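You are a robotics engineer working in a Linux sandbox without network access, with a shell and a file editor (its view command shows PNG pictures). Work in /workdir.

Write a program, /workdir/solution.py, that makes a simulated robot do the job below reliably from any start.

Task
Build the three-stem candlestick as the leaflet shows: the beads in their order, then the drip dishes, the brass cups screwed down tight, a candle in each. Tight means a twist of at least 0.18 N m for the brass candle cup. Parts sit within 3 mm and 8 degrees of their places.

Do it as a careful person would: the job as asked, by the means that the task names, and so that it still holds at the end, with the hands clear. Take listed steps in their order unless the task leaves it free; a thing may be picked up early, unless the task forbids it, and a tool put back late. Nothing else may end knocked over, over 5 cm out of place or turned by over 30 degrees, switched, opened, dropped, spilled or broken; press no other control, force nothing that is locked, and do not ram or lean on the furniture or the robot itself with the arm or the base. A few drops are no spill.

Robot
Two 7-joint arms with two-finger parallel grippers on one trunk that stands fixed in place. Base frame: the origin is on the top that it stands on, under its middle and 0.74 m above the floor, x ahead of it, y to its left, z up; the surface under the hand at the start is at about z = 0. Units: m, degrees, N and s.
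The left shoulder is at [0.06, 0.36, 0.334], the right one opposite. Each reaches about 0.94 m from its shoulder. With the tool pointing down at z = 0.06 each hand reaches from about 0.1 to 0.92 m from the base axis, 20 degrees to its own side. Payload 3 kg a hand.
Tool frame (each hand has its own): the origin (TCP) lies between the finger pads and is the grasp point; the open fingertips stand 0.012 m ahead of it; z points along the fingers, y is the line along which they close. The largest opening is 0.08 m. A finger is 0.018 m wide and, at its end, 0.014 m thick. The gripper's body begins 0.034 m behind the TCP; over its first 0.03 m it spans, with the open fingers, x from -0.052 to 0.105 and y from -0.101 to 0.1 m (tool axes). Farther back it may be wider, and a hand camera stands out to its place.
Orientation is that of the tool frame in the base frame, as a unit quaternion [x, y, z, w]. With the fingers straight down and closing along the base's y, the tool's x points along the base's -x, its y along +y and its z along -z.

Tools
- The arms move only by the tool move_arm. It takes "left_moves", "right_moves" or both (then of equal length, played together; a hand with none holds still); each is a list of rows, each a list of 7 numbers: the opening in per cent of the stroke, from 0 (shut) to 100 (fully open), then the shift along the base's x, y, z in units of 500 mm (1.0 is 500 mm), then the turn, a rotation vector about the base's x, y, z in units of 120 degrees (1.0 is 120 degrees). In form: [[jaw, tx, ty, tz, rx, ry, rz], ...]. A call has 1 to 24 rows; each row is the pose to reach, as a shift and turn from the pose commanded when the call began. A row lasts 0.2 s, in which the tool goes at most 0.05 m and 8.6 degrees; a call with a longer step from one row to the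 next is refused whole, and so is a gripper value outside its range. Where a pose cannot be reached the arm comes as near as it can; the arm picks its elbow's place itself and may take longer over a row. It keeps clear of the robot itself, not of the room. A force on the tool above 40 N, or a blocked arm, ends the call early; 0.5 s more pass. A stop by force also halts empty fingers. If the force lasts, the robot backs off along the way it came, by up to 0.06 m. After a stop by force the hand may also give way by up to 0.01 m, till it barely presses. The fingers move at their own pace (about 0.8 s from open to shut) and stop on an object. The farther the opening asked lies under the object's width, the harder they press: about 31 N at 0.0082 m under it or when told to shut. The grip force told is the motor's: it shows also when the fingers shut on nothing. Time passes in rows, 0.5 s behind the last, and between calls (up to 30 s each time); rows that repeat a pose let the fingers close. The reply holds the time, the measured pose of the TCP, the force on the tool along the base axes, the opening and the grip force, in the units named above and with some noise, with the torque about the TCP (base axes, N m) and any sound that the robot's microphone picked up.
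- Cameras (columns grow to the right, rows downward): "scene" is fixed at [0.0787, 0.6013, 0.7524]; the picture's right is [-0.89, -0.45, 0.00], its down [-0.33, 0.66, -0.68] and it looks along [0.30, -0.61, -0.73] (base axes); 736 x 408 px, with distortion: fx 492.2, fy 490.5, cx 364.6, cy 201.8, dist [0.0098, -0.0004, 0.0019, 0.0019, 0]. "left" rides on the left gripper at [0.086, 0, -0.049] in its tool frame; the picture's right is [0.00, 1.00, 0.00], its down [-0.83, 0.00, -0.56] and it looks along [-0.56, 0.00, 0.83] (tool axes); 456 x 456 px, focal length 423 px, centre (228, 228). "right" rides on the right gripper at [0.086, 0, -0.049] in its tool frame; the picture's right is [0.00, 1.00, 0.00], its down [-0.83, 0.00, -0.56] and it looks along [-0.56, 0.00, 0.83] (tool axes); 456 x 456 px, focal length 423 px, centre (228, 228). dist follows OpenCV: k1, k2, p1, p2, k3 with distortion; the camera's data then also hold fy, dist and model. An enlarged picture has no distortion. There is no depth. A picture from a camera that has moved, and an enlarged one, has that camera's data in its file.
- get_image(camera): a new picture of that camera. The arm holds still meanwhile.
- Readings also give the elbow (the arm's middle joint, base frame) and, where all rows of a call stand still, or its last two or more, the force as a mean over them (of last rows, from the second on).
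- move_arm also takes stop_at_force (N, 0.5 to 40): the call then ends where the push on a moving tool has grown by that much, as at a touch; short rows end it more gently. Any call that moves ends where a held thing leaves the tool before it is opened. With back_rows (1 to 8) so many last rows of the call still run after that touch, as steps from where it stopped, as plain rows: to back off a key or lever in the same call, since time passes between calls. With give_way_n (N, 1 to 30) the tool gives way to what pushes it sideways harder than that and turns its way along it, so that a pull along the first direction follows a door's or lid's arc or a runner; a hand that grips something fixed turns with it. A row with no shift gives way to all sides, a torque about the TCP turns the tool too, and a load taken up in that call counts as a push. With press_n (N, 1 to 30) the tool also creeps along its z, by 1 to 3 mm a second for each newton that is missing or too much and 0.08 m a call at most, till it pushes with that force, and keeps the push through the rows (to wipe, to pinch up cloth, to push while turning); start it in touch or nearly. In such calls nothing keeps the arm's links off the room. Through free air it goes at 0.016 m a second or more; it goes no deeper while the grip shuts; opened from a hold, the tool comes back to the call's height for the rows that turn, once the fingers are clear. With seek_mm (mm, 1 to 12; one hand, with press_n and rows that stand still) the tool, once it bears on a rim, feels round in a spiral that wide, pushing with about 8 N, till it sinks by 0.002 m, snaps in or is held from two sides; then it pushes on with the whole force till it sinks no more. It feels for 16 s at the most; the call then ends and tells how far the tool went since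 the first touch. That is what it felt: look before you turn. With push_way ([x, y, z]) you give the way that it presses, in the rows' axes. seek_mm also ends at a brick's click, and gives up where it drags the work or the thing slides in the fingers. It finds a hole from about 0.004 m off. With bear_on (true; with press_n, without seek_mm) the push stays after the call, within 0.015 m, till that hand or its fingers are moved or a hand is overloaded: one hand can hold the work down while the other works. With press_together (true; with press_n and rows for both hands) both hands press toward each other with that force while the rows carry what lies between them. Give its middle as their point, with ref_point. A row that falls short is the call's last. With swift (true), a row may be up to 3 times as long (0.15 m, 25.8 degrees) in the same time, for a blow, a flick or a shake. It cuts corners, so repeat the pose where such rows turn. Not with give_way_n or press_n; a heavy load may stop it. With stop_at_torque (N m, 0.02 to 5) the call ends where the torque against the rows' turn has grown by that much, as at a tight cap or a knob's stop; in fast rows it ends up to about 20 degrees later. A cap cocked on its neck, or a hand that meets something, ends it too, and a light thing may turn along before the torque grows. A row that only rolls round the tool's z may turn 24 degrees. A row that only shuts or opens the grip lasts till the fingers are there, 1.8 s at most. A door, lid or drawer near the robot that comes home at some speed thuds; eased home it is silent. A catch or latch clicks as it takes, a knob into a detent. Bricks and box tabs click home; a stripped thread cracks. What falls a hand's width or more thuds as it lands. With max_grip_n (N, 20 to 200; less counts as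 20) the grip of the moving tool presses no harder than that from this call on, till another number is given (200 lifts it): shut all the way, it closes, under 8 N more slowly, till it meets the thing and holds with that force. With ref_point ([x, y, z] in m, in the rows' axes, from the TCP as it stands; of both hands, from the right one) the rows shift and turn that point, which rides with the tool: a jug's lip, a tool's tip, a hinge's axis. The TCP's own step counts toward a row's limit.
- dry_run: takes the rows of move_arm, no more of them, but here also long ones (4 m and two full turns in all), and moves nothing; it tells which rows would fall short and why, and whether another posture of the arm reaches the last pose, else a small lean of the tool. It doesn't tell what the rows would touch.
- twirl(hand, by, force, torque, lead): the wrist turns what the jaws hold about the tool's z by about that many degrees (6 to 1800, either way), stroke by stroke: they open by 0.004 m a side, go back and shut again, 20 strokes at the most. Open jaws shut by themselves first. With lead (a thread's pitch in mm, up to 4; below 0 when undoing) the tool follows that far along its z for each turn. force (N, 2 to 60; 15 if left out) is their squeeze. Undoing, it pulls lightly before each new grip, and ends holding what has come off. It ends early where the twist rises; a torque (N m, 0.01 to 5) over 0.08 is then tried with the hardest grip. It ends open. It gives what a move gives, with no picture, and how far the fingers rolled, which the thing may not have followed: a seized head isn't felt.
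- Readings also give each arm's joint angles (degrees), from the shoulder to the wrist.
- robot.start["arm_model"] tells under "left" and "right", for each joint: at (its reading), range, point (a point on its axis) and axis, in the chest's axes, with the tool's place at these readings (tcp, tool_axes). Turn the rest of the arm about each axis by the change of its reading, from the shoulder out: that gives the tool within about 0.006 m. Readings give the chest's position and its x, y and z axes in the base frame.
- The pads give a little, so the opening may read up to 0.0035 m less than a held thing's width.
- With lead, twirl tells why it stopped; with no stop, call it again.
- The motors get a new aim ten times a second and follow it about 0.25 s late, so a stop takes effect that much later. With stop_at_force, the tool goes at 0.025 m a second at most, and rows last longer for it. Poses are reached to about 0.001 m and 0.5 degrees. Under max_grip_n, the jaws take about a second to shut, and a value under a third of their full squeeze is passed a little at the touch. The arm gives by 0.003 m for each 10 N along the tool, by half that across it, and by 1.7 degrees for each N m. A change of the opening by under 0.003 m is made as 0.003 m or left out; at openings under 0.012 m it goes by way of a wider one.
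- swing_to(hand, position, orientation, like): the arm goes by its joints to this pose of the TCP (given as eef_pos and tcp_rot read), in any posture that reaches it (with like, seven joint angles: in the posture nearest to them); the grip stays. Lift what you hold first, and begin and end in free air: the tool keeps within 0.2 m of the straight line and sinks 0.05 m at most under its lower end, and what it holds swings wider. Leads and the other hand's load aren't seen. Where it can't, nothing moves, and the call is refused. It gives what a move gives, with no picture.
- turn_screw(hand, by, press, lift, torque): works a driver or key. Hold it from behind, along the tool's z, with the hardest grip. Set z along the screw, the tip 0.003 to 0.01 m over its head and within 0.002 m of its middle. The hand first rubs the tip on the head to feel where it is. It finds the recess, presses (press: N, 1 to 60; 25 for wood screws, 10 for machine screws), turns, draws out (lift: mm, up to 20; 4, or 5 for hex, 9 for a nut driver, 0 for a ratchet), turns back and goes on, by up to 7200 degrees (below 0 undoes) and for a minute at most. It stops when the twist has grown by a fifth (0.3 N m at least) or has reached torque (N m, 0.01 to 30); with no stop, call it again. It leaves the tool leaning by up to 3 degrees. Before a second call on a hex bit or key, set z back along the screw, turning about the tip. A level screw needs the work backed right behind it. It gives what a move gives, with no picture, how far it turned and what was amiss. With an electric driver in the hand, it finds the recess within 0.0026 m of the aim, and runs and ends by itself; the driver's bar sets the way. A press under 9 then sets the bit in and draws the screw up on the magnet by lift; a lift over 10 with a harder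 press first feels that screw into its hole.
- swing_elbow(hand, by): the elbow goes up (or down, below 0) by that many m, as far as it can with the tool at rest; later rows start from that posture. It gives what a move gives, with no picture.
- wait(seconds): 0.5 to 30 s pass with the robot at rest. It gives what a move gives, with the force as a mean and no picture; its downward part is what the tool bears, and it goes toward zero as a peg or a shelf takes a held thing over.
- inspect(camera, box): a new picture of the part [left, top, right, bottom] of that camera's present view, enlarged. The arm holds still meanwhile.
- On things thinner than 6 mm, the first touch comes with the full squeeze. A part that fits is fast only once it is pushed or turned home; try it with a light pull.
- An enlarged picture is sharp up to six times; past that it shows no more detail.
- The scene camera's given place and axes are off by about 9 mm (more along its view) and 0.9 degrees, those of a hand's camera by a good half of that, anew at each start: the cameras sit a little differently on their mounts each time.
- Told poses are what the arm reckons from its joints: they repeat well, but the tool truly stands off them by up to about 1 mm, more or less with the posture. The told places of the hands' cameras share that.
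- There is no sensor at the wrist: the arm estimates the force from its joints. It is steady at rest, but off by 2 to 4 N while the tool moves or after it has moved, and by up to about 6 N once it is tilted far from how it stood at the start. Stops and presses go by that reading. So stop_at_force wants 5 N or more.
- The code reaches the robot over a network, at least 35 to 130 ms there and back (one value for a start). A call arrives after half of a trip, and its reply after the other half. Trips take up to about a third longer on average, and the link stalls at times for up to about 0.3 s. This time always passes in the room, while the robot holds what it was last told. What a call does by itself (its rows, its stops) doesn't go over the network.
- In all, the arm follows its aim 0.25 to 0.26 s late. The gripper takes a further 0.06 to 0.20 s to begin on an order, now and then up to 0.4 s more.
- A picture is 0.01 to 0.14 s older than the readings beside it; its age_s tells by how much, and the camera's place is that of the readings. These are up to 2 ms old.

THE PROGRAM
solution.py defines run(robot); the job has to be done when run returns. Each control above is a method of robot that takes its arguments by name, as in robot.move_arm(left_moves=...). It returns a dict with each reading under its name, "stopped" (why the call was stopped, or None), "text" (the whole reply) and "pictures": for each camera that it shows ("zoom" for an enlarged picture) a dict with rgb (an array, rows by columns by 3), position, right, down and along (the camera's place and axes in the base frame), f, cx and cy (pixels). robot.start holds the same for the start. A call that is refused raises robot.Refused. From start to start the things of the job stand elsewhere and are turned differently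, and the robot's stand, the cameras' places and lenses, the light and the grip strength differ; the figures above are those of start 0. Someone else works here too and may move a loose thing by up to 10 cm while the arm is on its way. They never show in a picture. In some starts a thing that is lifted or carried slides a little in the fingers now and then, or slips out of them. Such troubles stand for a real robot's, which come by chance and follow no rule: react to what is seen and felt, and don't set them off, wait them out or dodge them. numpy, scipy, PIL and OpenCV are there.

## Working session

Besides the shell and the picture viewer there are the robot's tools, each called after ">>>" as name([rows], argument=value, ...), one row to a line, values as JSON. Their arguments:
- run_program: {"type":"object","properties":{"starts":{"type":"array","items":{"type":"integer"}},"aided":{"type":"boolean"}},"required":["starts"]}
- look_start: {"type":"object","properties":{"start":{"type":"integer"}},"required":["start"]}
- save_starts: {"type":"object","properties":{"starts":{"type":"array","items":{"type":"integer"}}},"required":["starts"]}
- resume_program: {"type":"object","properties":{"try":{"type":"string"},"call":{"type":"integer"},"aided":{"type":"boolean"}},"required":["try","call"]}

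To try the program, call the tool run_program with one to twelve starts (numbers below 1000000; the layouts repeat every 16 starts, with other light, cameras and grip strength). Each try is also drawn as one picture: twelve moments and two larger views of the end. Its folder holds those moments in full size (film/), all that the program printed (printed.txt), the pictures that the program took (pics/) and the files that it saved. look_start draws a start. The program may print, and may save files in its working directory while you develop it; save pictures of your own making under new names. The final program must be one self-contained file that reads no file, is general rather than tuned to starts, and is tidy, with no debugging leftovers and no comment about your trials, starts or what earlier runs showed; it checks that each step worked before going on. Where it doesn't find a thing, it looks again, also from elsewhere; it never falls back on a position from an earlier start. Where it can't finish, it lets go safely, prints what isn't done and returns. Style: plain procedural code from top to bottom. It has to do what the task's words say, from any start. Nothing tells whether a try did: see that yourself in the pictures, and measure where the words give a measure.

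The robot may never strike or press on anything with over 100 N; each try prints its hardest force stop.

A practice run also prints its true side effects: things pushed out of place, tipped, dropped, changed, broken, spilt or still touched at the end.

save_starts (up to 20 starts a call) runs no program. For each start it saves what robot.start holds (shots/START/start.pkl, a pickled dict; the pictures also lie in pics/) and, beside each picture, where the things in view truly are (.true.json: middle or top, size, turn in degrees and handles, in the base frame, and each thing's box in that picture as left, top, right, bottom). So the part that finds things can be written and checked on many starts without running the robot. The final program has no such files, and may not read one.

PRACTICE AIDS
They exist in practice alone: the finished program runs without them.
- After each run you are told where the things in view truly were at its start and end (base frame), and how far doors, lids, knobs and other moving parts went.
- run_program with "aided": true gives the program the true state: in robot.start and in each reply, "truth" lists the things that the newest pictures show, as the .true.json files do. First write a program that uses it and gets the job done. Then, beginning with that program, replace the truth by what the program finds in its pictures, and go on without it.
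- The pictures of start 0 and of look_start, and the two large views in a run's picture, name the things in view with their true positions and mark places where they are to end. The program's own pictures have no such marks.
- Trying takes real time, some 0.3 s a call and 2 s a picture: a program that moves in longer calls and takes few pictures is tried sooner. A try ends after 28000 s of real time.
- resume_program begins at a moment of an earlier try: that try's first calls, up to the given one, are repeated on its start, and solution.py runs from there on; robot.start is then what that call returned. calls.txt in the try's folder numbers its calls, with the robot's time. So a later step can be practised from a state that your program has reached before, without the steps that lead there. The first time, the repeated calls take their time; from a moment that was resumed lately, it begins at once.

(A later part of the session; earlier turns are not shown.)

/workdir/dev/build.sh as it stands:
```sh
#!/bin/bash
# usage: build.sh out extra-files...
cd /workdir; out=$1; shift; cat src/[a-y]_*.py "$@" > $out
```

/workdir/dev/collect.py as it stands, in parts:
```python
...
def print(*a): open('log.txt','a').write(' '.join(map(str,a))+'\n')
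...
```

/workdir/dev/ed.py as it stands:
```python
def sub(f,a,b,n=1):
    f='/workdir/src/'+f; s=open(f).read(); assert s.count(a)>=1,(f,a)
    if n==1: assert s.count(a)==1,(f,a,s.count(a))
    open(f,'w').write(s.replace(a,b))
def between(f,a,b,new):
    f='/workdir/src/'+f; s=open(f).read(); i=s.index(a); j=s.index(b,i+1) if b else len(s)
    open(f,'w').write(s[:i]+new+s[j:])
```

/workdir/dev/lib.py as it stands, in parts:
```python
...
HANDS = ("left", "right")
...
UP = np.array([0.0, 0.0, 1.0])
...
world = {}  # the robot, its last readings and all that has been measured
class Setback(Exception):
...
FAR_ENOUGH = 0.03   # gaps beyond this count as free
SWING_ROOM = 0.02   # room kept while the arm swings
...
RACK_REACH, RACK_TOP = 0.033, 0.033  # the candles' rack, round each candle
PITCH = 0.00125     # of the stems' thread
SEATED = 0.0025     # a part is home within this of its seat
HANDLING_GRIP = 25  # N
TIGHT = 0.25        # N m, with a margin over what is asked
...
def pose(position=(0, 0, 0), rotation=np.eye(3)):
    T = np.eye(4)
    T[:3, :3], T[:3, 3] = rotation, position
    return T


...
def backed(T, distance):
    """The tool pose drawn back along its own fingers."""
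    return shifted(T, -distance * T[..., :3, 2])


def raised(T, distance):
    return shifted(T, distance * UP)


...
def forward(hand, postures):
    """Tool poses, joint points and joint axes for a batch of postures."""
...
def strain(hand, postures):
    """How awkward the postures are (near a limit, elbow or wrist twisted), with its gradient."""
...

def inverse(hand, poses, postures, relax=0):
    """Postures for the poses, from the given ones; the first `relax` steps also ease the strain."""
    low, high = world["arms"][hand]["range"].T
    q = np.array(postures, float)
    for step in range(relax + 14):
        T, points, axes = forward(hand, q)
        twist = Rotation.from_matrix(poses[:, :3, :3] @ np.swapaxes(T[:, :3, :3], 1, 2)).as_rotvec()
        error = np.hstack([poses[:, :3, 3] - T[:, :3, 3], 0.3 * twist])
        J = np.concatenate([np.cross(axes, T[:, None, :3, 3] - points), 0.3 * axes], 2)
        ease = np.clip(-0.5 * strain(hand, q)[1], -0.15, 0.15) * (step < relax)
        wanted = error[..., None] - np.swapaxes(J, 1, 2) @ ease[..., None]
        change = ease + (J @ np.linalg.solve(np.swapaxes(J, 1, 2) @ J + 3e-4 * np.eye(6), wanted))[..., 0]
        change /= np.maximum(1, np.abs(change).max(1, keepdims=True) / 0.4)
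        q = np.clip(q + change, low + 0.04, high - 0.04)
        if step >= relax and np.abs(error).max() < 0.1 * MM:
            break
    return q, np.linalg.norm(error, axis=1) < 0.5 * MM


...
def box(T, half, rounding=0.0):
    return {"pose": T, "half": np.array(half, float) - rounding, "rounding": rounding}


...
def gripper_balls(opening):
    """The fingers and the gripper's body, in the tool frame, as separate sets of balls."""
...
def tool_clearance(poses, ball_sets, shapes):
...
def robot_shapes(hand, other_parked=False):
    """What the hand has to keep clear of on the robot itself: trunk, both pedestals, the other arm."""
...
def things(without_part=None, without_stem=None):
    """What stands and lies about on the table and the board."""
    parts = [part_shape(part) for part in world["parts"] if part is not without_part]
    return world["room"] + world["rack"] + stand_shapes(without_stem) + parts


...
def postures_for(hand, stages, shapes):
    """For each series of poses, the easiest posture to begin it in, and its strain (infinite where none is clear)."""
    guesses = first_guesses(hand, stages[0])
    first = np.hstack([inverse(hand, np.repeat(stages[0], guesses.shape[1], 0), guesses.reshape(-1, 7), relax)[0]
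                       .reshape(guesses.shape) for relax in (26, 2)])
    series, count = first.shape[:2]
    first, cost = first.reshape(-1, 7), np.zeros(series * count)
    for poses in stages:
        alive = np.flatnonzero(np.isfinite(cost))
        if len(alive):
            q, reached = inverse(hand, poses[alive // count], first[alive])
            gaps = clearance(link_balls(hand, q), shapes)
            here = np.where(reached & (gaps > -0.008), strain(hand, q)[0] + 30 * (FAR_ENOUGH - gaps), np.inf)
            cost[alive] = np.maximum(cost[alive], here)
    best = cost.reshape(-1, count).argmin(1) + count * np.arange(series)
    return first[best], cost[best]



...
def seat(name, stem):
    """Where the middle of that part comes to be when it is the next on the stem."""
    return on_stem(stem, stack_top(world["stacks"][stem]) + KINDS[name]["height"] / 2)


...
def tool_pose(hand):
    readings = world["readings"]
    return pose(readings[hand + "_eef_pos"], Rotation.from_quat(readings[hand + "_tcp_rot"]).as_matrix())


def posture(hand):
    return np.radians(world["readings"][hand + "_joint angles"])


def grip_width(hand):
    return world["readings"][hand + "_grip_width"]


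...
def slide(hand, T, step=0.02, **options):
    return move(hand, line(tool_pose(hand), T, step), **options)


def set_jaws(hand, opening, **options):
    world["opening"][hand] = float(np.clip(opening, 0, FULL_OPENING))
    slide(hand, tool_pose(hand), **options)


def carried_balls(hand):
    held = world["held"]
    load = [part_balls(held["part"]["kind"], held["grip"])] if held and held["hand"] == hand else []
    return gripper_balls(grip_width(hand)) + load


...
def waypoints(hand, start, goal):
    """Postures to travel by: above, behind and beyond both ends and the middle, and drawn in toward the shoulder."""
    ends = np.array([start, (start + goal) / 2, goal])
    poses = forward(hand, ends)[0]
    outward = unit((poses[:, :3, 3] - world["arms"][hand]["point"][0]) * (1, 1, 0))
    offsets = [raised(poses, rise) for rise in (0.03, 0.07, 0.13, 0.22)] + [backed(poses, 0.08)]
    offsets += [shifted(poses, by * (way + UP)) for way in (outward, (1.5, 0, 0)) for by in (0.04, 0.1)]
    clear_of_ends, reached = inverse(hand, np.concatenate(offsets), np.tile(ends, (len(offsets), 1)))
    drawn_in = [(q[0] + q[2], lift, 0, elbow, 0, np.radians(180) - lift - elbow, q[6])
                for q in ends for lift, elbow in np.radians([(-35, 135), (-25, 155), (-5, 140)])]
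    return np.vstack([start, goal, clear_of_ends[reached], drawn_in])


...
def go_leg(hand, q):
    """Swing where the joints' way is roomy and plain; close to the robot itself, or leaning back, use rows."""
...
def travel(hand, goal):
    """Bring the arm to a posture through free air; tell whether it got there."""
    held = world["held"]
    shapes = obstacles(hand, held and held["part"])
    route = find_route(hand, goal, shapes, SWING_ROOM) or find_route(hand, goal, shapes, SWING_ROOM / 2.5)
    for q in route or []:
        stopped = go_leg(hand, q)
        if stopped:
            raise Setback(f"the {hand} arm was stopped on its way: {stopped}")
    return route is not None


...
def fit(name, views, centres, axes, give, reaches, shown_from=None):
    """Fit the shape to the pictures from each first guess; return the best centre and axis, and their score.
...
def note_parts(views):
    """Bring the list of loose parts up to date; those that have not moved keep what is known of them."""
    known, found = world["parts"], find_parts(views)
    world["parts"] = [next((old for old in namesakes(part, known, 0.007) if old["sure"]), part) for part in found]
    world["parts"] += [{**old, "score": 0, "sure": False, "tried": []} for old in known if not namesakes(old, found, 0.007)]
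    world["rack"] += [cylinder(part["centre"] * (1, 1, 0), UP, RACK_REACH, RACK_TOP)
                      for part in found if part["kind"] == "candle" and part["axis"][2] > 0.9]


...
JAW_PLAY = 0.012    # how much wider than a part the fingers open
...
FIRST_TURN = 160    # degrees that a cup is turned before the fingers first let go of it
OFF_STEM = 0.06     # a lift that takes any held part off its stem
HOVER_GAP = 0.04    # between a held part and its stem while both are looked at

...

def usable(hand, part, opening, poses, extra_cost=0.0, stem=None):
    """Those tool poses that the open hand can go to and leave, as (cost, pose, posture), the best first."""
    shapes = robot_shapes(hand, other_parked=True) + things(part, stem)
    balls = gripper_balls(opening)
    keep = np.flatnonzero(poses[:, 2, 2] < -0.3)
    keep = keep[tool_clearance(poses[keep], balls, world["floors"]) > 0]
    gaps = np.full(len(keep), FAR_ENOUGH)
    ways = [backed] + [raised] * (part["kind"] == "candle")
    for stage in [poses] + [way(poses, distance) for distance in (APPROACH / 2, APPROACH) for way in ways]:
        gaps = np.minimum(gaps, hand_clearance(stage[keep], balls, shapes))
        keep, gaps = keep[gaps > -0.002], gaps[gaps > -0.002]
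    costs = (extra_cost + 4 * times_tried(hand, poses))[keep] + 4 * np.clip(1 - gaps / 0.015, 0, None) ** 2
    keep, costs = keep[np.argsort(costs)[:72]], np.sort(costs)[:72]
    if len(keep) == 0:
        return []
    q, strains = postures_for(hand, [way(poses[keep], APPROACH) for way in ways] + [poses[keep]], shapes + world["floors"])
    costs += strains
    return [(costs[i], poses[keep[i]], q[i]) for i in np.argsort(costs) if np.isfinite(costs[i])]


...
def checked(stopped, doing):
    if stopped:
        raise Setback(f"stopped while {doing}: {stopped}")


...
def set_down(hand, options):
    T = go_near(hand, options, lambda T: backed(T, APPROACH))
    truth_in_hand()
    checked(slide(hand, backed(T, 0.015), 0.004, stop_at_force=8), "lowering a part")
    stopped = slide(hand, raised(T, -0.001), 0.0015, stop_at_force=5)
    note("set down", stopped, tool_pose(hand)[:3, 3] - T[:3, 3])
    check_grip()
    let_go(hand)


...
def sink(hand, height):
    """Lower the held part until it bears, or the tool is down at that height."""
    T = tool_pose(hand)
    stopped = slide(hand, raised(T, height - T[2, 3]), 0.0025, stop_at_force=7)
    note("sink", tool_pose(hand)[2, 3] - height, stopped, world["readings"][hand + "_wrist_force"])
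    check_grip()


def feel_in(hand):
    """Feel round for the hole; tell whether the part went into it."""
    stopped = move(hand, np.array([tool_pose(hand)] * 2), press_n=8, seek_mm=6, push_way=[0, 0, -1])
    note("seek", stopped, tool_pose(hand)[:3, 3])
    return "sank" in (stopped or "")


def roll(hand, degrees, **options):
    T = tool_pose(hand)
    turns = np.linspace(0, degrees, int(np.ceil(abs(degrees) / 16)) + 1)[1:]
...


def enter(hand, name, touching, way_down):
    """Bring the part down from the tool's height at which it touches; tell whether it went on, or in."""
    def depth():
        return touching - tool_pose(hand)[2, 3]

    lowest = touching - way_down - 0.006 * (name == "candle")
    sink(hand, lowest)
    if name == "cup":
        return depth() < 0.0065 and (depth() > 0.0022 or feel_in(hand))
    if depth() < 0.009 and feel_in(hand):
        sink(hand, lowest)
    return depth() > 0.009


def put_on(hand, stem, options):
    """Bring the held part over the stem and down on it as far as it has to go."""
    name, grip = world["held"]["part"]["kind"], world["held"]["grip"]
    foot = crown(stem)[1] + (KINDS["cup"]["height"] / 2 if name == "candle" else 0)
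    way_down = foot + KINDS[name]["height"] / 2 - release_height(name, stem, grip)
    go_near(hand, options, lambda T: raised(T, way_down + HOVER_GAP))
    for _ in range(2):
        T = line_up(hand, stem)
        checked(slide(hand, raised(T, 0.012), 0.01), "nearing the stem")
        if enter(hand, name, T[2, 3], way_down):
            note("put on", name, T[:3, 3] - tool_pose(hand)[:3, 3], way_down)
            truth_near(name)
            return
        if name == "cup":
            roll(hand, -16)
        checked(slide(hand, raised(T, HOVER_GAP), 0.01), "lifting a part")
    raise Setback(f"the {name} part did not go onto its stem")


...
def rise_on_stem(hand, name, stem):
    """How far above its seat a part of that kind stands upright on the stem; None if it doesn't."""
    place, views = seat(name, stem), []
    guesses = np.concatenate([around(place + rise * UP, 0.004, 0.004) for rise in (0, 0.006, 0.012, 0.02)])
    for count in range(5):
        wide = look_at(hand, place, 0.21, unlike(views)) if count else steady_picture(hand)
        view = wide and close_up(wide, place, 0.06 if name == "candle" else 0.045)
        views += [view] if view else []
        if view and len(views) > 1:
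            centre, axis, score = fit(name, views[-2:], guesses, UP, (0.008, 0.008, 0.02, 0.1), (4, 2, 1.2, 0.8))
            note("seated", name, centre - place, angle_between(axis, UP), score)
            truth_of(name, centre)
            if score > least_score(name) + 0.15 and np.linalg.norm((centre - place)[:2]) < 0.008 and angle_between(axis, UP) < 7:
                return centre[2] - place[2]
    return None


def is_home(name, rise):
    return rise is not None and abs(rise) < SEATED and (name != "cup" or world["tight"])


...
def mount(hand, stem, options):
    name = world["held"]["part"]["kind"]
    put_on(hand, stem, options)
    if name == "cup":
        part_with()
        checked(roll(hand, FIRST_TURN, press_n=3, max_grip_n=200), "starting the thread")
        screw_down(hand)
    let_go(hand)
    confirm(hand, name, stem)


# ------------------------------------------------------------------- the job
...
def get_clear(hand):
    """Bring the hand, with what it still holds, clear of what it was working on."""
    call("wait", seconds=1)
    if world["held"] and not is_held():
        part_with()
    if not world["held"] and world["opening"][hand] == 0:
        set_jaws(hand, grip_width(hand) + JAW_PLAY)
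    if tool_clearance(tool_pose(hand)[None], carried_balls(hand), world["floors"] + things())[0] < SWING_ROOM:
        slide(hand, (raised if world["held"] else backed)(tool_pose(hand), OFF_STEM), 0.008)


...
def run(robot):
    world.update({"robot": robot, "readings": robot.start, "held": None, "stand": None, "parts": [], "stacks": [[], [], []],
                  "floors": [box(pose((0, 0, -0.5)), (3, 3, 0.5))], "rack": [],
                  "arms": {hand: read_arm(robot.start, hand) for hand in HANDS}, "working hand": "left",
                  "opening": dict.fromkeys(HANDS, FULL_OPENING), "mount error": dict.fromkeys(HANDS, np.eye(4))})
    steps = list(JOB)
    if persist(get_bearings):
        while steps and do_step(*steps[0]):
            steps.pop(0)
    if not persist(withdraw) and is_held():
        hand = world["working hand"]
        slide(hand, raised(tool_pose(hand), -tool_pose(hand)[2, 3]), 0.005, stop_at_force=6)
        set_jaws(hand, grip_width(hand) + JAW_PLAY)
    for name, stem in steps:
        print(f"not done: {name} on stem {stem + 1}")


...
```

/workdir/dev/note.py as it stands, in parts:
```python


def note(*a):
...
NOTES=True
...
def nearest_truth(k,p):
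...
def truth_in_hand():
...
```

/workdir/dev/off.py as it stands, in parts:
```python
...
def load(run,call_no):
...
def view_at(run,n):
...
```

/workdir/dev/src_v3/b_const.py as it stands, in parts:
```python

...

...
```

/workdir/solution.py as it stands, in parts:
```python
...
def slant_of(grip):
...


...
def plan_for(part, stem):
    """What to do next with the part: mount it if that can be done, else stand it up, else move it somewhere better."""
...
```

View /workdir/view/cups.png

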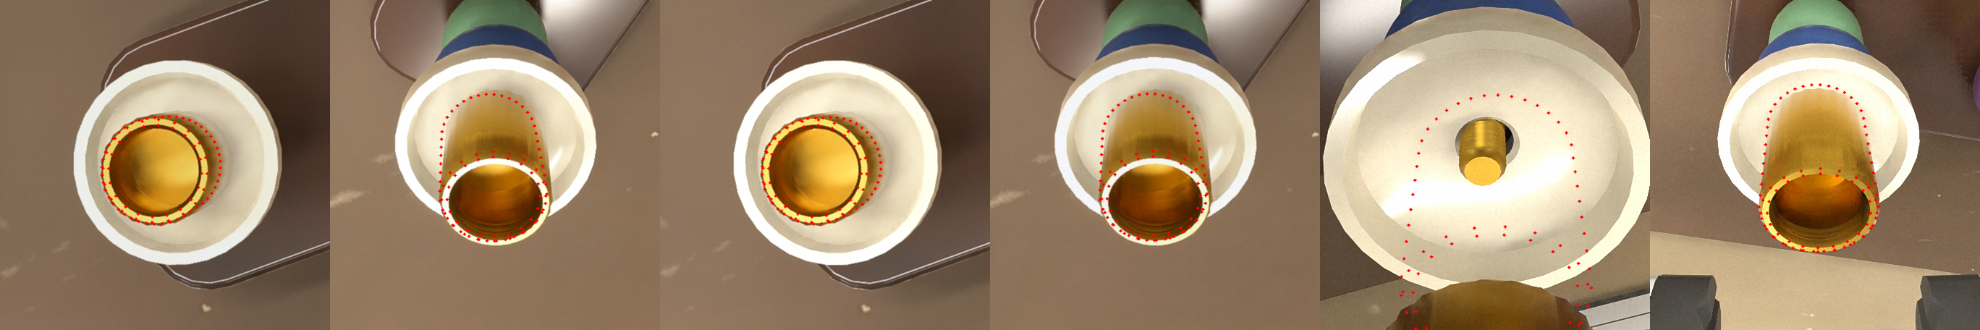

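```bash
cd /workdir && python3 - <<'E'
exec(open('dev/ed.py').read())
# agility
sub('c_geom.py','''def inverse(hand, poses''','''def jacobian(T, points, axes):
    """How the tool shifts and turns with each joint; a radian counts as 0.3 m."""
    return np.concatenate([np.cross(axes, T[:, None, :3, 3] - points), 0.3 * axes], 2)


def clumsiness(hand, postures):
    """A cost for postures in which some small move of the tool takes a large one of the joints."""
    least = np.linalg.svd(jacobian(*forward(hand, postures)), compute_uv=False)[:, -1]
    return 7 * np.clip(1 - least / 0.055, 0, None) ** 2


def inverse(hand, poses''')
sub('c_geom.py','J = np.concatenate([np.cross(axes, T[:, None, :3, 3] - points), 0.3 * axes], 2)','J = jacobian(T, points, axes)')
sub('d_coll.py','''            here = np.where(reached & (gaps > -0.008), strain(hand, q)[0] + 30 * (FAR_ENOUGH - gaps), np.inf)
            cost[alive] = np.maximum(cost[alive], here)''','''            here = strain(hand, q)[0] + clumsiness(hand, q) + 30 * (FAR_ENOUGH - gaps)
            cost[alive] = np.maximum(cost[alive], np.where(reached & (gaps > -0.008), here, np.inf))''')
# trail
sub('e_move.py','''    """Postures to travel by: above, behind and beyond both ends and the middle, and drawn in toward the shoulder."""''',
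'''    """Postures to travel by: the latest ones, some about both ends and the middle, and some drawn in to the shoulder."""''')
sub('e_move.py','return np.vstack([start, goal, clear_of_ends[reached], drawn_in])','return np.vstack([start, goal, *world["trail"][hand][-5:], clear_of_ends[reached], drawn_in])')
sub('e_move.py','''    for q in route or []:
        stopped = go_leg(hand, q)''','''    for q in route or []:
        world["trail"][hand].append(posture(hand))
        stopped = go_leg(hand, q)''')
sub('l_job.py','''"floors": [box(pose((0, 0, -0.5)), (3, 3, 0.5))], "rack": [],''','''"floors": [box(pose((0, 0, -0.5)), (3, 3, 0.5))], "rack": [], "trail": {hand: [] for hand in HANDS},''')
sub('l_job.py','''    if tool_clearance(tool_pose(hand)[None], carried_balls(hand), world["floors"] + things())[0] < SWING_ROOM:
        slide(hand, (raised if world["held"] else backed)(tool_pose(hand), OFF_STEM), 0.008)''',
'''    held = world["held"]
    if tool_clearance(tool_pose(hand)[None], carried_balls(hand), world["floors"] + things(held and held["part"]))[0] < SWING_ROOM:
        slide(hand, (raised if held else backed)(tool_pose(hand), OFF_STEM), 0.008)''')
# floors on the approach
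between('j_plan.py','def usable(','    gaps = np.full(len(keep)','''def clear_of_floors(poses, ball_sets, margin=0.0):
    """Which of the poses the hand can be brought to without meeting the table, or the board widened by the margin."""
    table, board = world["floors"]
    keep = np.arange(len(poses))
    for distance in (0, 0.005, 0.01, 0.016):
        floors = [table] * (distance == 0) + [box(board["pose"], board["half"] + (margin, margin, 0))]
        keep = keep[tool_clearance(backed(poses[keep], distance), ball_sets, floors) > 0]
    return np.isin(np.arange(len(poses)), keep)


def usable(hand, part, opening, poses, extra_cost=0.0, stem=None):
    """Those tool poses that the open hand can go to and leave, as (cost, pose, posture), the best first."""
    shapes = robot_shapes(hand, other_parked=True) + things(part, stem)
    balls = gripper_balls(opening)
    keep = np.flatnonzero(poses[:, 2, 2] < -0.3)
    keep = keep[clear_of_floors(poses[keep], balls)]
''')
sub('j_plan.py','''    keep, costs = keep[np.argsort(costs)[:72]]''','''    costs += 3 * ~clear_of_floors(poses[keep], balls[:1], 0.007)
    keep, costs = keep[np.argsort(costs)[:72]]''')
sub('i_parts.py','''if old["sure"]), part) for part in found]''','''if old["sure"] or old["tried"]), part) for part in found]''')
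sub('k_act.py','''            centre, axis, score = fit(name, views[-2:], guesses, UP, (0.008, 0.008, 0.02, 0.1), (4, 2, 1.2, 0.8))''',
'''            centre, axis, score = fit(name, views[-2:], guesses, UP, (0.008, 0.008, 0.02, tilt_give), (4, 2, 1.2, 0.8))''')
sub('k_act.py','''    place, views = seat(name, stem), []
''','''    place, views, tilt_give = seat(name, stem), [], 0.01 if name == "cup" else 0.1
''')
sub('k_act.py','return rise is not None and abs(rise) < SEATED and','return rise is not None and -2 * SEATED < rise < SEATED and')
between('k_act.py','    if depth() < 0.009 and feel_in(hand):','def put_on','''    if depth() < 0.009 and feel_in(hand):
        sink(hand, lowest)
        return name == "candle" or depth() > 0.009
    return depth() > 0.009


''')
sub('k_act.py','checked(slide(hand, raised(T, 0.012), 0.01), "nearing the stem")','checked(slide(hand, raised(T, MOST_SLIDE), 0.01), "nearing the stem")')
sub('j_plan.py','HOVER_GAP = 0.04 ','MOST_SLIDE = 0.022  # how far a part may have slid down in the fingers\nHOVER_GAP = 0.04 ')
sub('k_act.py','''    checked(slide(hand, backed(T, 0.015), 0.004, stop_at_force=8), "lowering a part")
''','''    checked(slide(hand, backed(T, MOST_SLIDE), 0.004, stop_at_force=8), "lowering a part")
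''')
sub('k_act.py','''        checked(roll(hand, FIRST_TURN, press_n=3, max_grip_n=200), "starting the thread")
''','''        checked(roll(hand, FIRST_TURN, press_n=3, max_grip_n=200), "starting the thread")
        too_high = (tool_pose(hand) @ grip)[2, 3] - seat(name, stem)[2] - THREAD_LENGTH
        if too_high > 0.002:
            set_jaws(hand, grip_width(hand) + JAW_PLAY / 2)
            checked(slide(hand, raised(tool_pose(hand), -too_high), 0.002, stop_at_force=8), "taking a deeper hold")
''')
sub('k_act.py','''    name = world["held"]["part"]["kind"]
    put_on(hand, stem, options)''','''    name, grip = world["held"]["part"]["kind"], world["held"]["grip"]
    put_on(hand, stem, options)''')
sub('b_const.py','''PITCH = 0.00125     # of the stems' thread
''','''PITCH = 0.00125     # of the stems' thread
THREAD_LENGTH = 0.005
''')
E
cat dev/t9.py; dev/build.sh dev/lib.py dev/note.py
```

```text
# offline planning test on studied parts
from data import *
import time,sys
exec(open('dev/off.py').read())
np.set_printoptions(precision=2,suppress=True,linewidth=200)
cal=pickle.load(open('dev/cal.pkl','rb')); F=pickle.load(open('dev/fits.pkl','rb'))
S=pickle.load(open('shots/0/start.pkl','rb'))
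def from_data(f):
    world.clear(); world.update({'readings':dict(S),'arms':{h:read_arm(S,h) for h in HANDS},'working hand':'left','floors':[box(pose((0,0,-.5)),(3,3,.5))],'rack':[],'held':None})
    D=load_data(f); b=D['base']; world['mount error']=cal[D['name']]; world['stand']=pose(b); world['stacks']=[[],[],[]]
    measure_room([e for e in D['data'] if e['tag']=='survey' and e['hand']=='left'])
    P=world['parts']=[dict(kind=o['kind'],centre=o['c'],axis=o['a'] if o['tilt'] else UP,sure=True) for o in F if o['run']==D['name']]
    for p in P:
        if p['kind']=='cup' and p['centre'][0]<.05: p.update(centre=np.array([.044,.248,.014]),axis=np.array([-.19,-.982,0]),sure=True)
    for p in P: settle(p)
    world['rack']=[cylinder(p['centre']*(1,1,0),UP,RACK_REACH,RACK_TOP) for p in P if p['kind']=='candle']
    return D['name']
def from_run(r):
    load(r,dumps(r)[0][0]); return r
import data; load_data=data.load
def sim():
    line=''
    for name,stem in JOB:
        world['tried']={h:[] for h in HANDS}
        C=sorted([p for p in world['parts'] if p['kind']==name],key=lambda p:np.linalg.norm(p['centre']-on_stem(stem,0)))
        if C:
            for k in range(4):
                t=time.time(); ch=[]
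                for p in sorted(C,key=lambda p:-round(p['axis'][2],1)):
                    pl=plan_for(p,stem)
                    if pl:
                        ch.append((pl['cost'],p,pl))
                        if pl['cost']<4: break
                pl=None; t=time.time()-t
                if ch: _,p,pl=min(ch,key=lambda c:c[0])
                if pl is None: print('   NO PLAN',name,p['centre'],p['axis']); break
                h=world['working hand']=pl['hand']
                world['readings'].update({h+'_joint angles':READY,OTHER[h]+'_joint angles':PARKED,h+'_grip_width':open_width(name,pl['grip'])})
                way=[find_route(h,q,obstacles(h)) is not None for _,_,q in pl['picks'][:1]]
                if not any(way): pickle.dump((dict(world),pl),open(f"/tmp/noway_{name}_{p['centre'][0]:.2f}.pkl",'wb'))
                if not any(way): print('   NO WAY',name,p['centre'])
                if 'stem' in pl: line+=f" {name[:3]}:{pl['hand'][0]}{round(slant_of(pl['grip'])) or ''}/{pl['cost']:.1f}"; break
                g=pl['goals'][0][1]@pl['grip']
                print('  ',name,p['centre'],p['axis'],pl['hand'],round(slant_of(pl['grip'])),'lean',round(lean_of(pl['picks'][0][1])),'sw',round(np.degrees(np.arcsin(pl['grip'][1,2]))),round(pl['cost'],1),'pick',round(pl['picks'][0][0],1),'->',g[:3,3],g[:3,2],round(t,1),'s',flush=True)
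                p.update(centre=g[:3,3],axis=g[:3,2],sure=True)
                if g[2,2]>.9: p.update(axis=UP,centre=g[:3,3]*(1,1,0)+UP*(floor_at(g[:3,3])+KINDS[name]['height']/2))
            forget(p)
        world['stacks'][stem].append(name)
    print('  ',line,flush=True)
if __name__=='__main__':
    jobs=[(from_data,f) for f in RUNS]+[(from_run,r) for r in ('033_start0','033_start3','033_start5')]
    for fn,a in jobs[int(sys.argv[1])::2]:
        print(fn(a)); sim()
```

```bash
cd /workdir && dev/build.sh solution.py dev/note.py dev/live.py && python3 -c "import ast;ast.parse(open('solution.py').read())" && python3 - <<'E'
exec(open('/workdir/dev/off.py').read())
load('037_start13',988); world['trail']={h:[] for h in HANDS}; world['tried']={h:[] for h in HANDS}; world['stacks'][1].append('dish')
for p in [p for p in world['parts'] if p['kind']=='cup']:
    t=time.time(); pl=plan_for(p,0)
    print(p['centre'],p['sure'],pl and (pl['hand'],slant_of(pl['grip']),pl['cost'],np.degrees(pl['picks'][0][2]).round(0),pl['picks'][0][0]),time.time()-t)
E
```

```text
[0.087 0.113 0.013] True ('left', np.float64(78.00000000000001), np.float64(1.5266246965043448), array([ -10.,   18.,   66.,  170., -128.,   12.,   93.]), np.float64(1.4031036125426932)) 14.014318704605103
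[0.044 0.248 0.013] False ('right', np.float64(62.000000000000014), np.float64(7.071230993413444), array([  67.,   35.,   19.,  121., -104.,   11.,  102.]), np.float64(6.9469870167127)) 8.989612340927124
[0.271 0.267 0.025] True ('left', np.float64(-42.0), np.float64(1.3829951036765427), array([  9.,  18.,   3., 148.,  13.,  62.,   6.]), np.float64(0.7977325765644968)) 1.217294692993164
```

>>> run_program(starts=[45,42,40,43], aided=true)

```text
start 45: the program crashed; ended at 1498 s after 849 calls; force stops 0; side effects: none; picture: runs/038_start45/film.png
truly, at the start (base frame, m): green barrel bead middle [0.4, 0.27, 0.029], turned -90.0 degrees; blue round bead middle [0.296, -0.183, 0.028], turned 147.0 degrees; drip dish middle [0.22, 0.09, 0.02], turned -90.0 degrees; purple spindle bead middle [0.325, 0.19, 0.028], turned -90.0 degrees; yellow drum bead middle [0.475, -0.278, 0.015], turned -91.0 degrees; orange disc bead middle [0.325, 0.27, 0.023], turned -90.0 degrees; drip dish middle [0.158, 0.006, 0.017], turned 106.0 degrees; green barrel bead middle [0.417, -0.045, 0.029], turned 64.0 degrees; blue round bead middle [0.421, 0.092, 0.028], turned -64.0 degrees; drip dish middle [0.131, -0.147, 0.008], turned 140.0 degrees; red candle middle [0.23, -0.175, 0.053], turned -90.0 degrees; red candle middle [0.23, -0.225, 0.053], turned -90.0 degrees; red candle middle [0.23, -0.275, 0.053], turned -90.0 degrees; brass candle cup middle [0.087, 0.114, 0.014], turned 3.0 degrees; brass candle cup middle [0.044, 0.248, 0.014], turned 168.0 degrees; brass candle cup middle [0.271, 0.267, 0.026], turned -160.0 degrees
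truly, at the end (base frame, m): green barrel bead middle [0.334, 0.09, 0.059], turned 151.0 degrees; blue round bead middle [0.334, -0.09, 0.092], turned -123.0 degrees; drip dish middle [0.334, 0.09, 0.116], turned -60.0 degrees; purple spindle bead middle [0.334, 0.0, 0.058], turned 151.0 degrees; orange disc bead middle [0.334, 0.0, 0.115], turned 120.0 degrees; drip dish middle [0.334, 0.0, 0.134], turned 0.0 degrees; green barrel bead middle [0.334, -0.09, 0.059], turned 94.0 degrees; blue round bead middle [0.334, 0.09, 0.092], turned 156.0 degrees; drip dish middle [0.334, -0.091, 0.116], turned 90.0 degrees; red candle middle [0.23, -0.175, 0.053], turned -90.0 degrees; red candle middle [0.23, -0.225, 0.053], turned -90.0 degrees; brass candle cup middle [0.334, -0.09, 0.131], turned 49.0 degrees; brass candle cup middle [0.044, 0.248, 0.014], turned 168.0 degrees; brass candle cup middle [0.334, 0.09, 0.131], turned -17.0 degrees; candlestick board middle [0.305, 0.0, 0.014], turned -90.0 degrees; candlestick base middle [0.334, 0.0, 0.076], turned -90.0 degrees
5, 0.0] 0.6996
   [1469.3] crown 1 tip [-1.0, 0.6, 0.0] 0.8114
   [1474.9] seated cup [0.4, 0.4, 0.2] 0.0181 0.6809
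   [1474.9]      off truth [-0.6, -0.8, 0.2] true tilt 0
   [1474.9] == advance cup 1 call 840
   [1474.9] plan cup [0.0428, 0.2476, 0.0134] [-0.1758, -0.9844, -0.0] right 62.0 0.0022 5.8296 None
   [1494.6] dry run right hand would fall short: row 3, 4 (row 3: the arm would meet the robot's body; short by 0.004 m and 0.0 degrees; no clear posture reaches the last pose from here; it does with the tool turned by [12.0, 7.0, 5.0] degrees about the base axes)
cup for stem 2: the right arm found no way
   [1494.6] == recover cup 1 call 846
Traceback (most recent call last):
  File "solution.py", line 1814, in run
    while steps and do_step(*steps[0]):
                    ~~~~~~~^^^^^^^^^^^
  File "solution.py", line 1774, in do_step
    if action(name, stem):
       ~~~~~~^^^^^^^^^^^^
  File "solution.py", line 1864, in recover
    def recover(n,s): _dump(('recover',n,s)); return _recover(n,s)
                                                     ~~~~~~~~^^^^^
  File "solution.py", line 1757, in recover
    locate_stand(hand, stem)
    ~~~~~~~~~~~~^^^^^^^^^^^^
  File "solution.py", line 891, in locate_stand
    wide = look_at(hand, middle + (*shift, 0), 0.45, from_above)
  File "solution.py", line 680, in look_at
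    if np.isfinite(cost[i]) and travel(hand, q[i]):
                                ~~~~~~^^^^^^^^^^^^
  File "solution.py", line 577, in travel
    stopped = go_leg(hand, q)
  File "solution.py", line 567, in go_leg
    return follow(hand, q)
  File "solution.py", line 548, in follow
    stopped = move(hand, path[first:first + 24])
  File "solution.py", line 455, in move
    return call("move_arm", **rows_through(hand, poses), **options)["stopped"]
           ~~~~^^^^^^^^^^^^^^^^^^^^^^^^^^^^^^^^^^^^^^^^^^^^^^^^^^^^
  File "solution.py", line 1847, in call
    r=_call(control,**a)
  File "solution.py", line 426, in call
    reply = getattr(world["robot"], control)(**arguments)
Refused: row 1 steps farther than a row can; nothing moved

start 42: the program ran to its end; ended at 1791 s after 1087 calls; force stops 0; side effects: none; picture: runs/038_start42/film.png
truly, at the start (base frame, m): green barrel bead middle [0.477, 0.234, 0.029], turned 75.0 degrees; blue round bead middle [0.521, -0.111, 0.02], turned 96.0 degrees; drip dish middle [0.247, 0.091, 0.02], turned -45.0 degrees; purple spindle bead middle [0.481, 0.017, 0.028], turned -55.0 degrees; yellow drum bead middle [0.475, -0.329, 0.027], turned 147.0 degrees; orange disc bead middle [0.38, 0.265, 0.023], turned 76.0 degrees; drip dish middle [0.228, -0.035, 0.02], turned 0.0 degrees; green barrel bead middle [0.472, -0.264, 0.029], turned -113.0 degrees; blue round bead middle [0.487, 0.144, 0.028], turned -62.0 degrees; drip dish middle [0.259, -0.164, 0.02], turned 31.0 degrees; red candle middle [0.28, -0.225, 0.053], turned -90.0 degrees; red candle middle [0.28, -0.275, 0.053], turned -90.0 degrees; red candle middle [0.28, -0.325, 0.053], turned -90.0 degrees; brass candle cup middle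 [0.313, -0.096, 0.026], turned 173.0 degrees; brass candle cup middle [0.237, 0.166, 0.026], turned -27.0 degrees; brass candle cup middle [0.145, 0.251, 0.014], turned -3.0 degrees
truly, at the end (base frame, m): green barrel bead middle [0.384, 0.041, 0.059], turned 85.0 degrees; blue round bead middle [0.384, 0.04, 0.092], turned 77.0 degrees; drip dish middle [0.384, 0.04, 0.116], turned 64.0 degrees; purple spindle bead middle [0.383, -0.05, 0.058], turned 94.0 degrees; yellow drum bead middle [0.384, -0.05, 0.089], turned -174.0 degrees; orange disc bead middle [0.384, -0.05, 0.115], turned -66.0 degrees; drip dish middle [0.384, -0.05, 0.134], turned 0.0 degrees; green barrel bead middle [0.382, -0.139, 0.059], turned -124.0 degrees; blue round bead middle [0.382, -0.139, 0.092], turned -51.0 degrees; drip dish middle [0.382, -0.139, 0.116], turned 91.0 degrees; red candle middle [0.382, -0.139, 0.169], turned -151.0 degrees; red candle middle [0.384, 0.04, 0.169], turned 0.0 degrees; red candle middle [0.383, -0.049, 0.187], turned 155.0 degrees; brass candle cup middle [0.384, 0.04, 0.131], turned 74.0 degrees; brass candle cup middle [0.382, -0.14, 0.131], turned 71.0 degrees; brass candle cup middle [0.383, -0.05, 0.149], turned -8.0 degrees
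.1, 0.7, 0.1]
   [1660.9] put on candle [-1.3, 0.8, 20.3] 0.02
   [1660.9]      truth [0.384, 0.041, 0.169] 0.0 1
   [1669.7] seated candle [1.1, 1.1, 0.8] 0.5321 0.4192
   [1669.7]      off truth [0.8, 1.0, 0.8] true tilt 0
   [1669.7] == advance candle 1 call 999
   [1669.7] plan candle [0.281, -0.3246, 0.053] [0.0, 0.0, 1.0] left 0.0 0.0 0.0719 1
   [1679.2] dry run 
   [1680.4] last look candle [-1.9, 0.4, -0.0] 0.6359 0.4757
   [1680.4]      off truth [-0.9, 0.8, -0.0] true tilt 0
   [1685.9] grip 0.0196 [-0.4, 0.2, -0.6]
   [1685.9]      truth in hand [1.1, -0.7, 0.0] tilt 1 expected 0.3437
   [1696.5] dry run 
   [1697.7] crown 1 cup [0.8, 1.6, 0.0] 0.2082
   [1697.7]      truth in hand [2.0, -0.6, 18.0] tilt 1 expected 0.1146
candle for stem 2: the stem is not where it was
   [1697.7] == recover candle 1 call 1018
   [1703.3] crown 0 candle [0.0, 0.0, 0.0] 0.484
   [1703.3] crown 2 candle [0.4, 0.1, -0.0] 0.4719
   [1709.2] dry run 
   [1709.2]      truth in hand [0.9, 0.2, 17.7] tilt 1 expected 0.3624
   [1712.8] set down stopped in row 6 (left hand): the force on the tool changed by as much as was asked; the commanded pose now lies on the row's line, as far along as the tool got [0.4, -0.1, 17.8]
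   [1713.8] NEWPOS 1031 red candle [0.252, -0.051, 0.053] 104.0 0
   [1733.5] == advance candle 1 call 1047
   [1742.8]      off truth [-0.1, -0.3, 0.0] true tilt 0
   [1742.8] study left candle [0.2519, -0.0513, 0.053] [0.0, 0.0, 1.0] 0.4453 False
   [1748.2]      off truth [-0.4, -0.8, 0.0] true tilt 0
   [1748.2] study left candle [0.2516, -0.0518, 0.053] [0.0, 0.0, 1.0] 0.394 True
   [1748.2] plan candle [0.2516, -0.0518, 0.053] [0.0, 0.0, 1.0] left 0.0 0.0 0.0585 1
   [1757.1] dry run 
   [1758.2] last look candle [0.3, -0.3, 0.0] 0.327 0.4398
   [1758.2]      off truth [-0.1, -1.1, 0.0] true tilt 0
   [1763.5] grip 0.0188 [0.0, -0.0, 0.1]
   [1763.5]      truth in hand [1.0, -0.4, 0.0] tilt 0 expected 0.0
   [1769.0] dry run 
   [1770.2] crown 1 cup [0.9, 0.7, 0.0] 0.6098
   [1770.2]      truth in hand [0.7, 0.2, -0.1] tilt 0 expected 0.0
   [1776.1] sink 0.0059 stopped in row 20 (left hand): the force on the tool changed by as much as was asked; the commanded pose now lies on the row's line, as far along as the tool got [1.8, -0.5, 1.8]
   [1776.1] put on candle [-0.3, 0.4, 20.1] 0.02
   [1776.1]      truth [0.384, -0.049, 0.187] 155.0 0
   [1784.9] seated candle [1.4, 0.6, 0.6] 0.1478 0.408
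   [1784.9]      off truth [1.2, -0.4, 0.6] true tilt 0

start 40: the program ran to its end; ended at 1841 s after 1152 calls; force stops 0; side effects: none; picture: runs/038_start40/film.png
truly, at the start (base frame, m): green barrel bead middle [0.452, 0.087, 0.029], turned -143.0 degrees; blue round bead middle [0.442, -0.355, 0.028], turned -86.0 degrees; drip dish middle [0.193, -0.306, 0.011], turned -180.0 degrees; purple spindle bead middle [0.49, -0.151, 0.028], turned -69.0 degrees; yellow drum bead middle [0.361, -0.398, 0.027], turned 47.0 degrees; orange disc bead middle [0.375, 0.12, 0.023], turned -90.0 degrees; drip dish middle [0.242, -0.149, 0.02], turned 140.0 degrees; green barrel bead middle [0.522, -0.23, 0.019], turned -87.0 degrees; blue round bead middle [0.48, -0.043, 0.028], turned -72.0 degrees; drip dish middle [0.27, -0.24, 0.02], turned -90.0 degrees; red candle middle [0.28, -0.325, 0.053], turned -90.0 degrees; red candle middle [0.28, -0.375, 0.053], turned -90.0 degrees; red candle middle [0.28, -0.425, 0.053], turned -90.0 degrees; brass candle cup middle [0.224, 0.01, 0.026], turned -93.0 degrees; brass candle cup middle [0.231, 0.095, 0.026], turned -118.0 degrees; brass candle cup middle [0.335, 0.219, 0.014], turned 140.0 degrees
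truly, at the end (base frame, m): green barrel bead middle [0.385, -0.24, 0.059], turned 108.0 degrees; blue round bead middle [0.384, -0.24, 0.092], turned -66.0 degrees; drip dish middle [0.193, -0.306, 0.011], turned -180.0 degrees; purple spindle bead middle [0.385, -0.149, 0.058], turned 29.0 degrees; yellow drum bead middle [0.385, -0.15, 0.089], turned 74.0 degrees; orange disc bead middle [0.385, -0.149, 0.115], turned -10.0 degrees; drip dish middle [0.386, -0.06, 0.116], turned 159.0 degrees; green barrel bead middle [0.385, -0.06, 0.059], turned -77.0 degrees; blue round bead middle [0.385, -0.059, 0.092], turned -129.0 degrees; drip dish middle [0.385, -0.241, 0.116], turned 150.0 degrees; red candle middle [0.28, -0.325, 0.053], turned -90.0 degrees; red candle middle [0.28, -0.375, 0.053], turned -90.0 degrees; red candle middle [0.28, -0.425, 0.053], turned -90.0 degrees; brass candle cup middle [0.225, 0.008, 0.026], turned -68.0 degrees; brass candle cup middle [0.232, 0.092, 0.026], turned -67.0 degrees; brass candle cup middle [0.335, 0.219, 0.014], turned 140.0 degrees
 tip [-0.2, 0.2, 0.0] 0.8009
   [1407.2] crown 2 tip [-0.1, 0.1, -0.0] 0.8867
   [1470.2] == advance dish 1 call 988
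   [1470.2] plan dish [0.1924, -0.3063, 0.0121] [-0.2455, -0.0022, 0.9694] left -26.0964 -0.032 34.3981 None
   [1504.8] dry run left hand would fall short: row 3, 4 (row 3: the arm would meet the robot's body; short by 0.009 m and 0.0 degrees; no clear posture reaches the last pose from here; it does with the tool turned by [-12.0, 9.0, 2.0] degrees about the base axes)
dish for stem 2: the left arm found no way
   [1504.8] == recover dish 1 call 992
   [1513.5] crown 0 tip [0.1, 0.1, -0.0] 0.8042
   [1513.5] crown 2 tip [0.2, 0.0, -0.0] 0.8836
   [1577.5] == advance dish 1 call 1040
   [1577.5] plan dish [0.1924, -0.3063, 0.0121] [-0.2455, -0.0022, 0.9694] left -26.0964 -0.032 38.3981 None
   [1612.3] dry run left hand would fall short: row 3, 4, 5 (row 3: the arm would meet the robot's body; short by 0.003 m and 0.0 degrees; no clear posture reaches the last pose from here; it does with the tool turned by [-12.0, 9.0, 2.0] degrees about the base axes)
dish for stem 2: the left arm found no way
   [1612.3] == recover dish 1 call 1044
   [1621.7] crown 0 tip [-0.2, 0.1, -0.0] 0.8107
   [1621.7] crown 2 tip [-0.3, -0.0, -0.0] 0.883
   [1687.2] == advance dish 1 call 1092
   [1687.2] plan dish [0.1924, -0.3063, 0.0121] [-0.2455, -0.0022, 0.9694] left -26.0964 -0.032 42.3981 None
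   [1721.7] dry run left hand would fall short: row 3, 4 (row 3: the arm would meet the robot's body; short by 0.01 m and 0.0 degrees; no clear posture reaches the last pose from here; it does with the tool turned by [-12.0, 9.0, 2.0] degrees about the base axes)
dish for stem 2: the left arm found no way
   [1721.7] == recover dish 1 call 1096
   [1730.6] crown 0 tip [-0.2, -0.2, 0.0] 0.8044
   [1730.6] crown 2 tip [-0.2, -0.2, -0.0] 0.8869
   [1796.1] == advance dish 1 call 1144
   [1796.1] plan dish [0.1924, -0.3063, 0.0121] [-0.2455, -0.0022, 0.9694] left -26.0964 -0.032 46.3981 None
   [1828.8] dry run left hand would fall short: row 3, 4, 5 (row 3: the arm would meet the robot's body; short by 0.005 m and 0.0 degrees; no clear posture reaches the last pose from here; it does with the tool turned by [-12.0, 9.0, 2.0] degrees about the base axes)
dish for stem 2: the left arm found no way
not done: dish on stem 2
not done: cup on stem 1
not done: cup on stem 3
not done: cup on stem 2
not done: candle on stem 1
not done: candle on stem 3
not done: candle on stem 2

start 43: the program ran to its end; ended at 1716 s after 991 calls; force stops 0; side effects: none; picture: runs/038_start43/film.png
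truly, at the start (base frame, m): green barrel bead middle [0.447, 0.251, 0.029], turned 31.0 degrees; blue round bead middle [0.469, -0.101, 0.028], turned -121.0 degrees; drip dish middle [0.209, 0.04, 0.017], turned 40.0 degrees; purple spindle bead middle [0.486, 0.075, 0.028], turned -176.0 degrees; yellow drum bead middle [0.32, -0.368, 0.027], turned 178.0 degrees; orange disc bead middle [0.354, 0.221, 0.023], turned -168.0 degrees; drip dish middle [0.232, -0.095, 0.02], turned -12.0 degrees; green barrel bead middle [0.417, -0.268, 0.029], turned 49.0 degrees; blue round bead middle [0.397, 0.149, 0.028], turned 117.0 degrees; drip dish middle [0.184, -0.26, 0.008], turned 91.0 degrees; red candle middle [0.28, -0.225, 0.053], turned -90.0 degrees; red candle middle [0.28, -0.275, 0.053], turned -90.0 degrees; red candle middle [0.28, -0.325, 0.053], turned -90.0 degrees; brass candle cup middle [0.291, 0.13, 0.026], turned 137.0 degrees; brass candle cup middle [0.259, 0.184, 0.026], turned 169.0 degrees; brass candle cup middle [0.162, 0.274, 0.014], turned -17.0 degrees
truly, at the end (base frame, m): green barrel bead middle [0.384, 0.04, 0.059], turned -18.0 degrees; blue round bead middle [0.385, -0.141, 0.092], turned 89.0 degrees; drip dish middle [0.383, 0.04, 0.116], turned 125.0 degrees; purple spindle bead middle [0.385, -0.05, 0.058], turned 179.0 degrees; yellow drum bead middle [0.384, -0.05, 0.089], turned 168.0 degrees; orange disc bead middle [0.384, -0.05, 0.115], turned -63.0 degrees; drip dish middle [0.385, -0.14, 0.116], turned -122.0 degrees; green barrel bead middle [0.384, -0.141, 0.059], turned -84.0 degrees; blue round bead middle [0.384, 0.04, 0.092], turned 128.0 degrees; drip dish middle [0.384, -0.05, 0.134], turned -162.0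 degrees; red candle middle [0.385, -0.14, 0.169], turned -150.0 degrees; red candle middle [0.383, 0.039, 0.169], turned 10.0 degrees; red candle middle [0.384, -0.05, 0.187], turned 120.0 degrees; brass candle cup middle [0.383, 0.04, 0.131], turned 83.0 degrees; brass candle cup middle [0.385, -0.14, 0.131], turned 148.0 degrees; brass candle cup middle [0.384, -0.05, 0.149], turned 126.0 degrees
]      truth in hand [0.2, -0.6, 0.0] tilt 1 expected 0.1621
   [1618.5] dry run 
   [1619.6] crown 0 cup [1.0, 0.2, 0.0] 0.6589
   [1619.6]      truth in hand [-1.0, -0.7, -0.2] tilt 1 expected 0.1146
   [1625.4] sink 0.0056 stopped in row 19 (left hand): the force on the tool changed by as much as was asked; the commanded pose now lies on the row's line, as far along as the tool got [1.8, 1.5, 0.0]
   [1625.4] put on candle [-0.6, 0.0, 20.4] 0.02
   [1625.4]      truth [0.385, -0.141, 0.169] -150.0 1
   [1634.0] seated candle [1.5, 0.3, -0.2] 0.1271 0.4645
   [1634.0]      off truth [1.1, -0.9, -0.2] true tilt 0
   [1634.0] == advance candle 2 call 930
   [1634.0] plan candle [0.2807, -0.2757, 0.053] [0.0, 0.0, 1.0] left 0.0 0.0 0.0706 2
   [1640.7] dry run 
   [1641.8] last look candle [0.2, 0.3, 0.0] 0.2275 0.4545
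   [1641.8]      off truth [0.8, -0.5, 0.0] true tilt 0
   [1647.3] grip 0.0194 [-0.1, -0.1, -0.5]
   [1647.3]      truth in hand [0.0, -0.9, -0.0] tilt 0 expected 0.1621
   [1653.5] dry run 
   [1654.7] crown 2 cup [-0.9, 1.8, -0.0] 0.4759
   [1654.7]      truth in hand [-0.2, -0.2, -0.1] tilt 0 expected 0.2563
   [1660.6] sink 0.0059 stopped in row 20 (left hand): the force on the tool changed by as much as was asked; the commanded pose now lies on the row's line, as far along as the tool got [2.1, 1.2, -1.4]
   [1660.6] put on candle [-0.5, 0.5, 20.1] 0.02
   [1660.6]      truth [0.383, 0.04, 0.169] 10.0 1
   [1669.4] seated candle [0.4, 0.5, -0.3] 0.0411 0.4878
   [1669.4]      off truth [0.6, 0.3, -0.3] true tilt 0
   [1669.4] == advance candle 1 call 959
   [1669.4] plan candle [0.2807, -0.3257, 0.053] [0.0, 0.0, 1.0] left 0.0 0.0 0.072 1
   [1678.6] dry run 
   [1679.7] last look candle [0.1, -0.4, -0.0] 0.2834 0.5372
   [1679.7]      off truth [0.8, -1.1, -0.0] true tilt 0
   [1685.2] grip 0.0194 [0.3, -0.1, -0.0]
   [1685.2]      truth in hand [-1.3, 0.3, -0.0] tilt 0 expected 0.2561
   [1695.1] dry run 
   [1696.2] crown 1 cup [-1.0, 1.7, 0.0] 0.4537
   [1696.2]      truth in hand [-0.1, -0.6, -0.7] tilt 0 expected 0.2291
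   [1702.2] sink 0.0056 stopped in row 20 (left hand): the force on the tool changed by as much as was asked; the commanded pose now lies on the row's line, as far along as the tool got [2.6, 0.5, 2.2]
   [1702.2] put on candle [-0.2, 0.4, 20.4] 0.02
   [1702.2]      truth [0.384, -0.05, 0.187] 120.0 0
   [1711.0] seated candle [0.8, 0.8, -0.4] 0.2094 0.4654
   [1711.0]      off truth [0.7, -0.4, -0.4] true tilt 0
```

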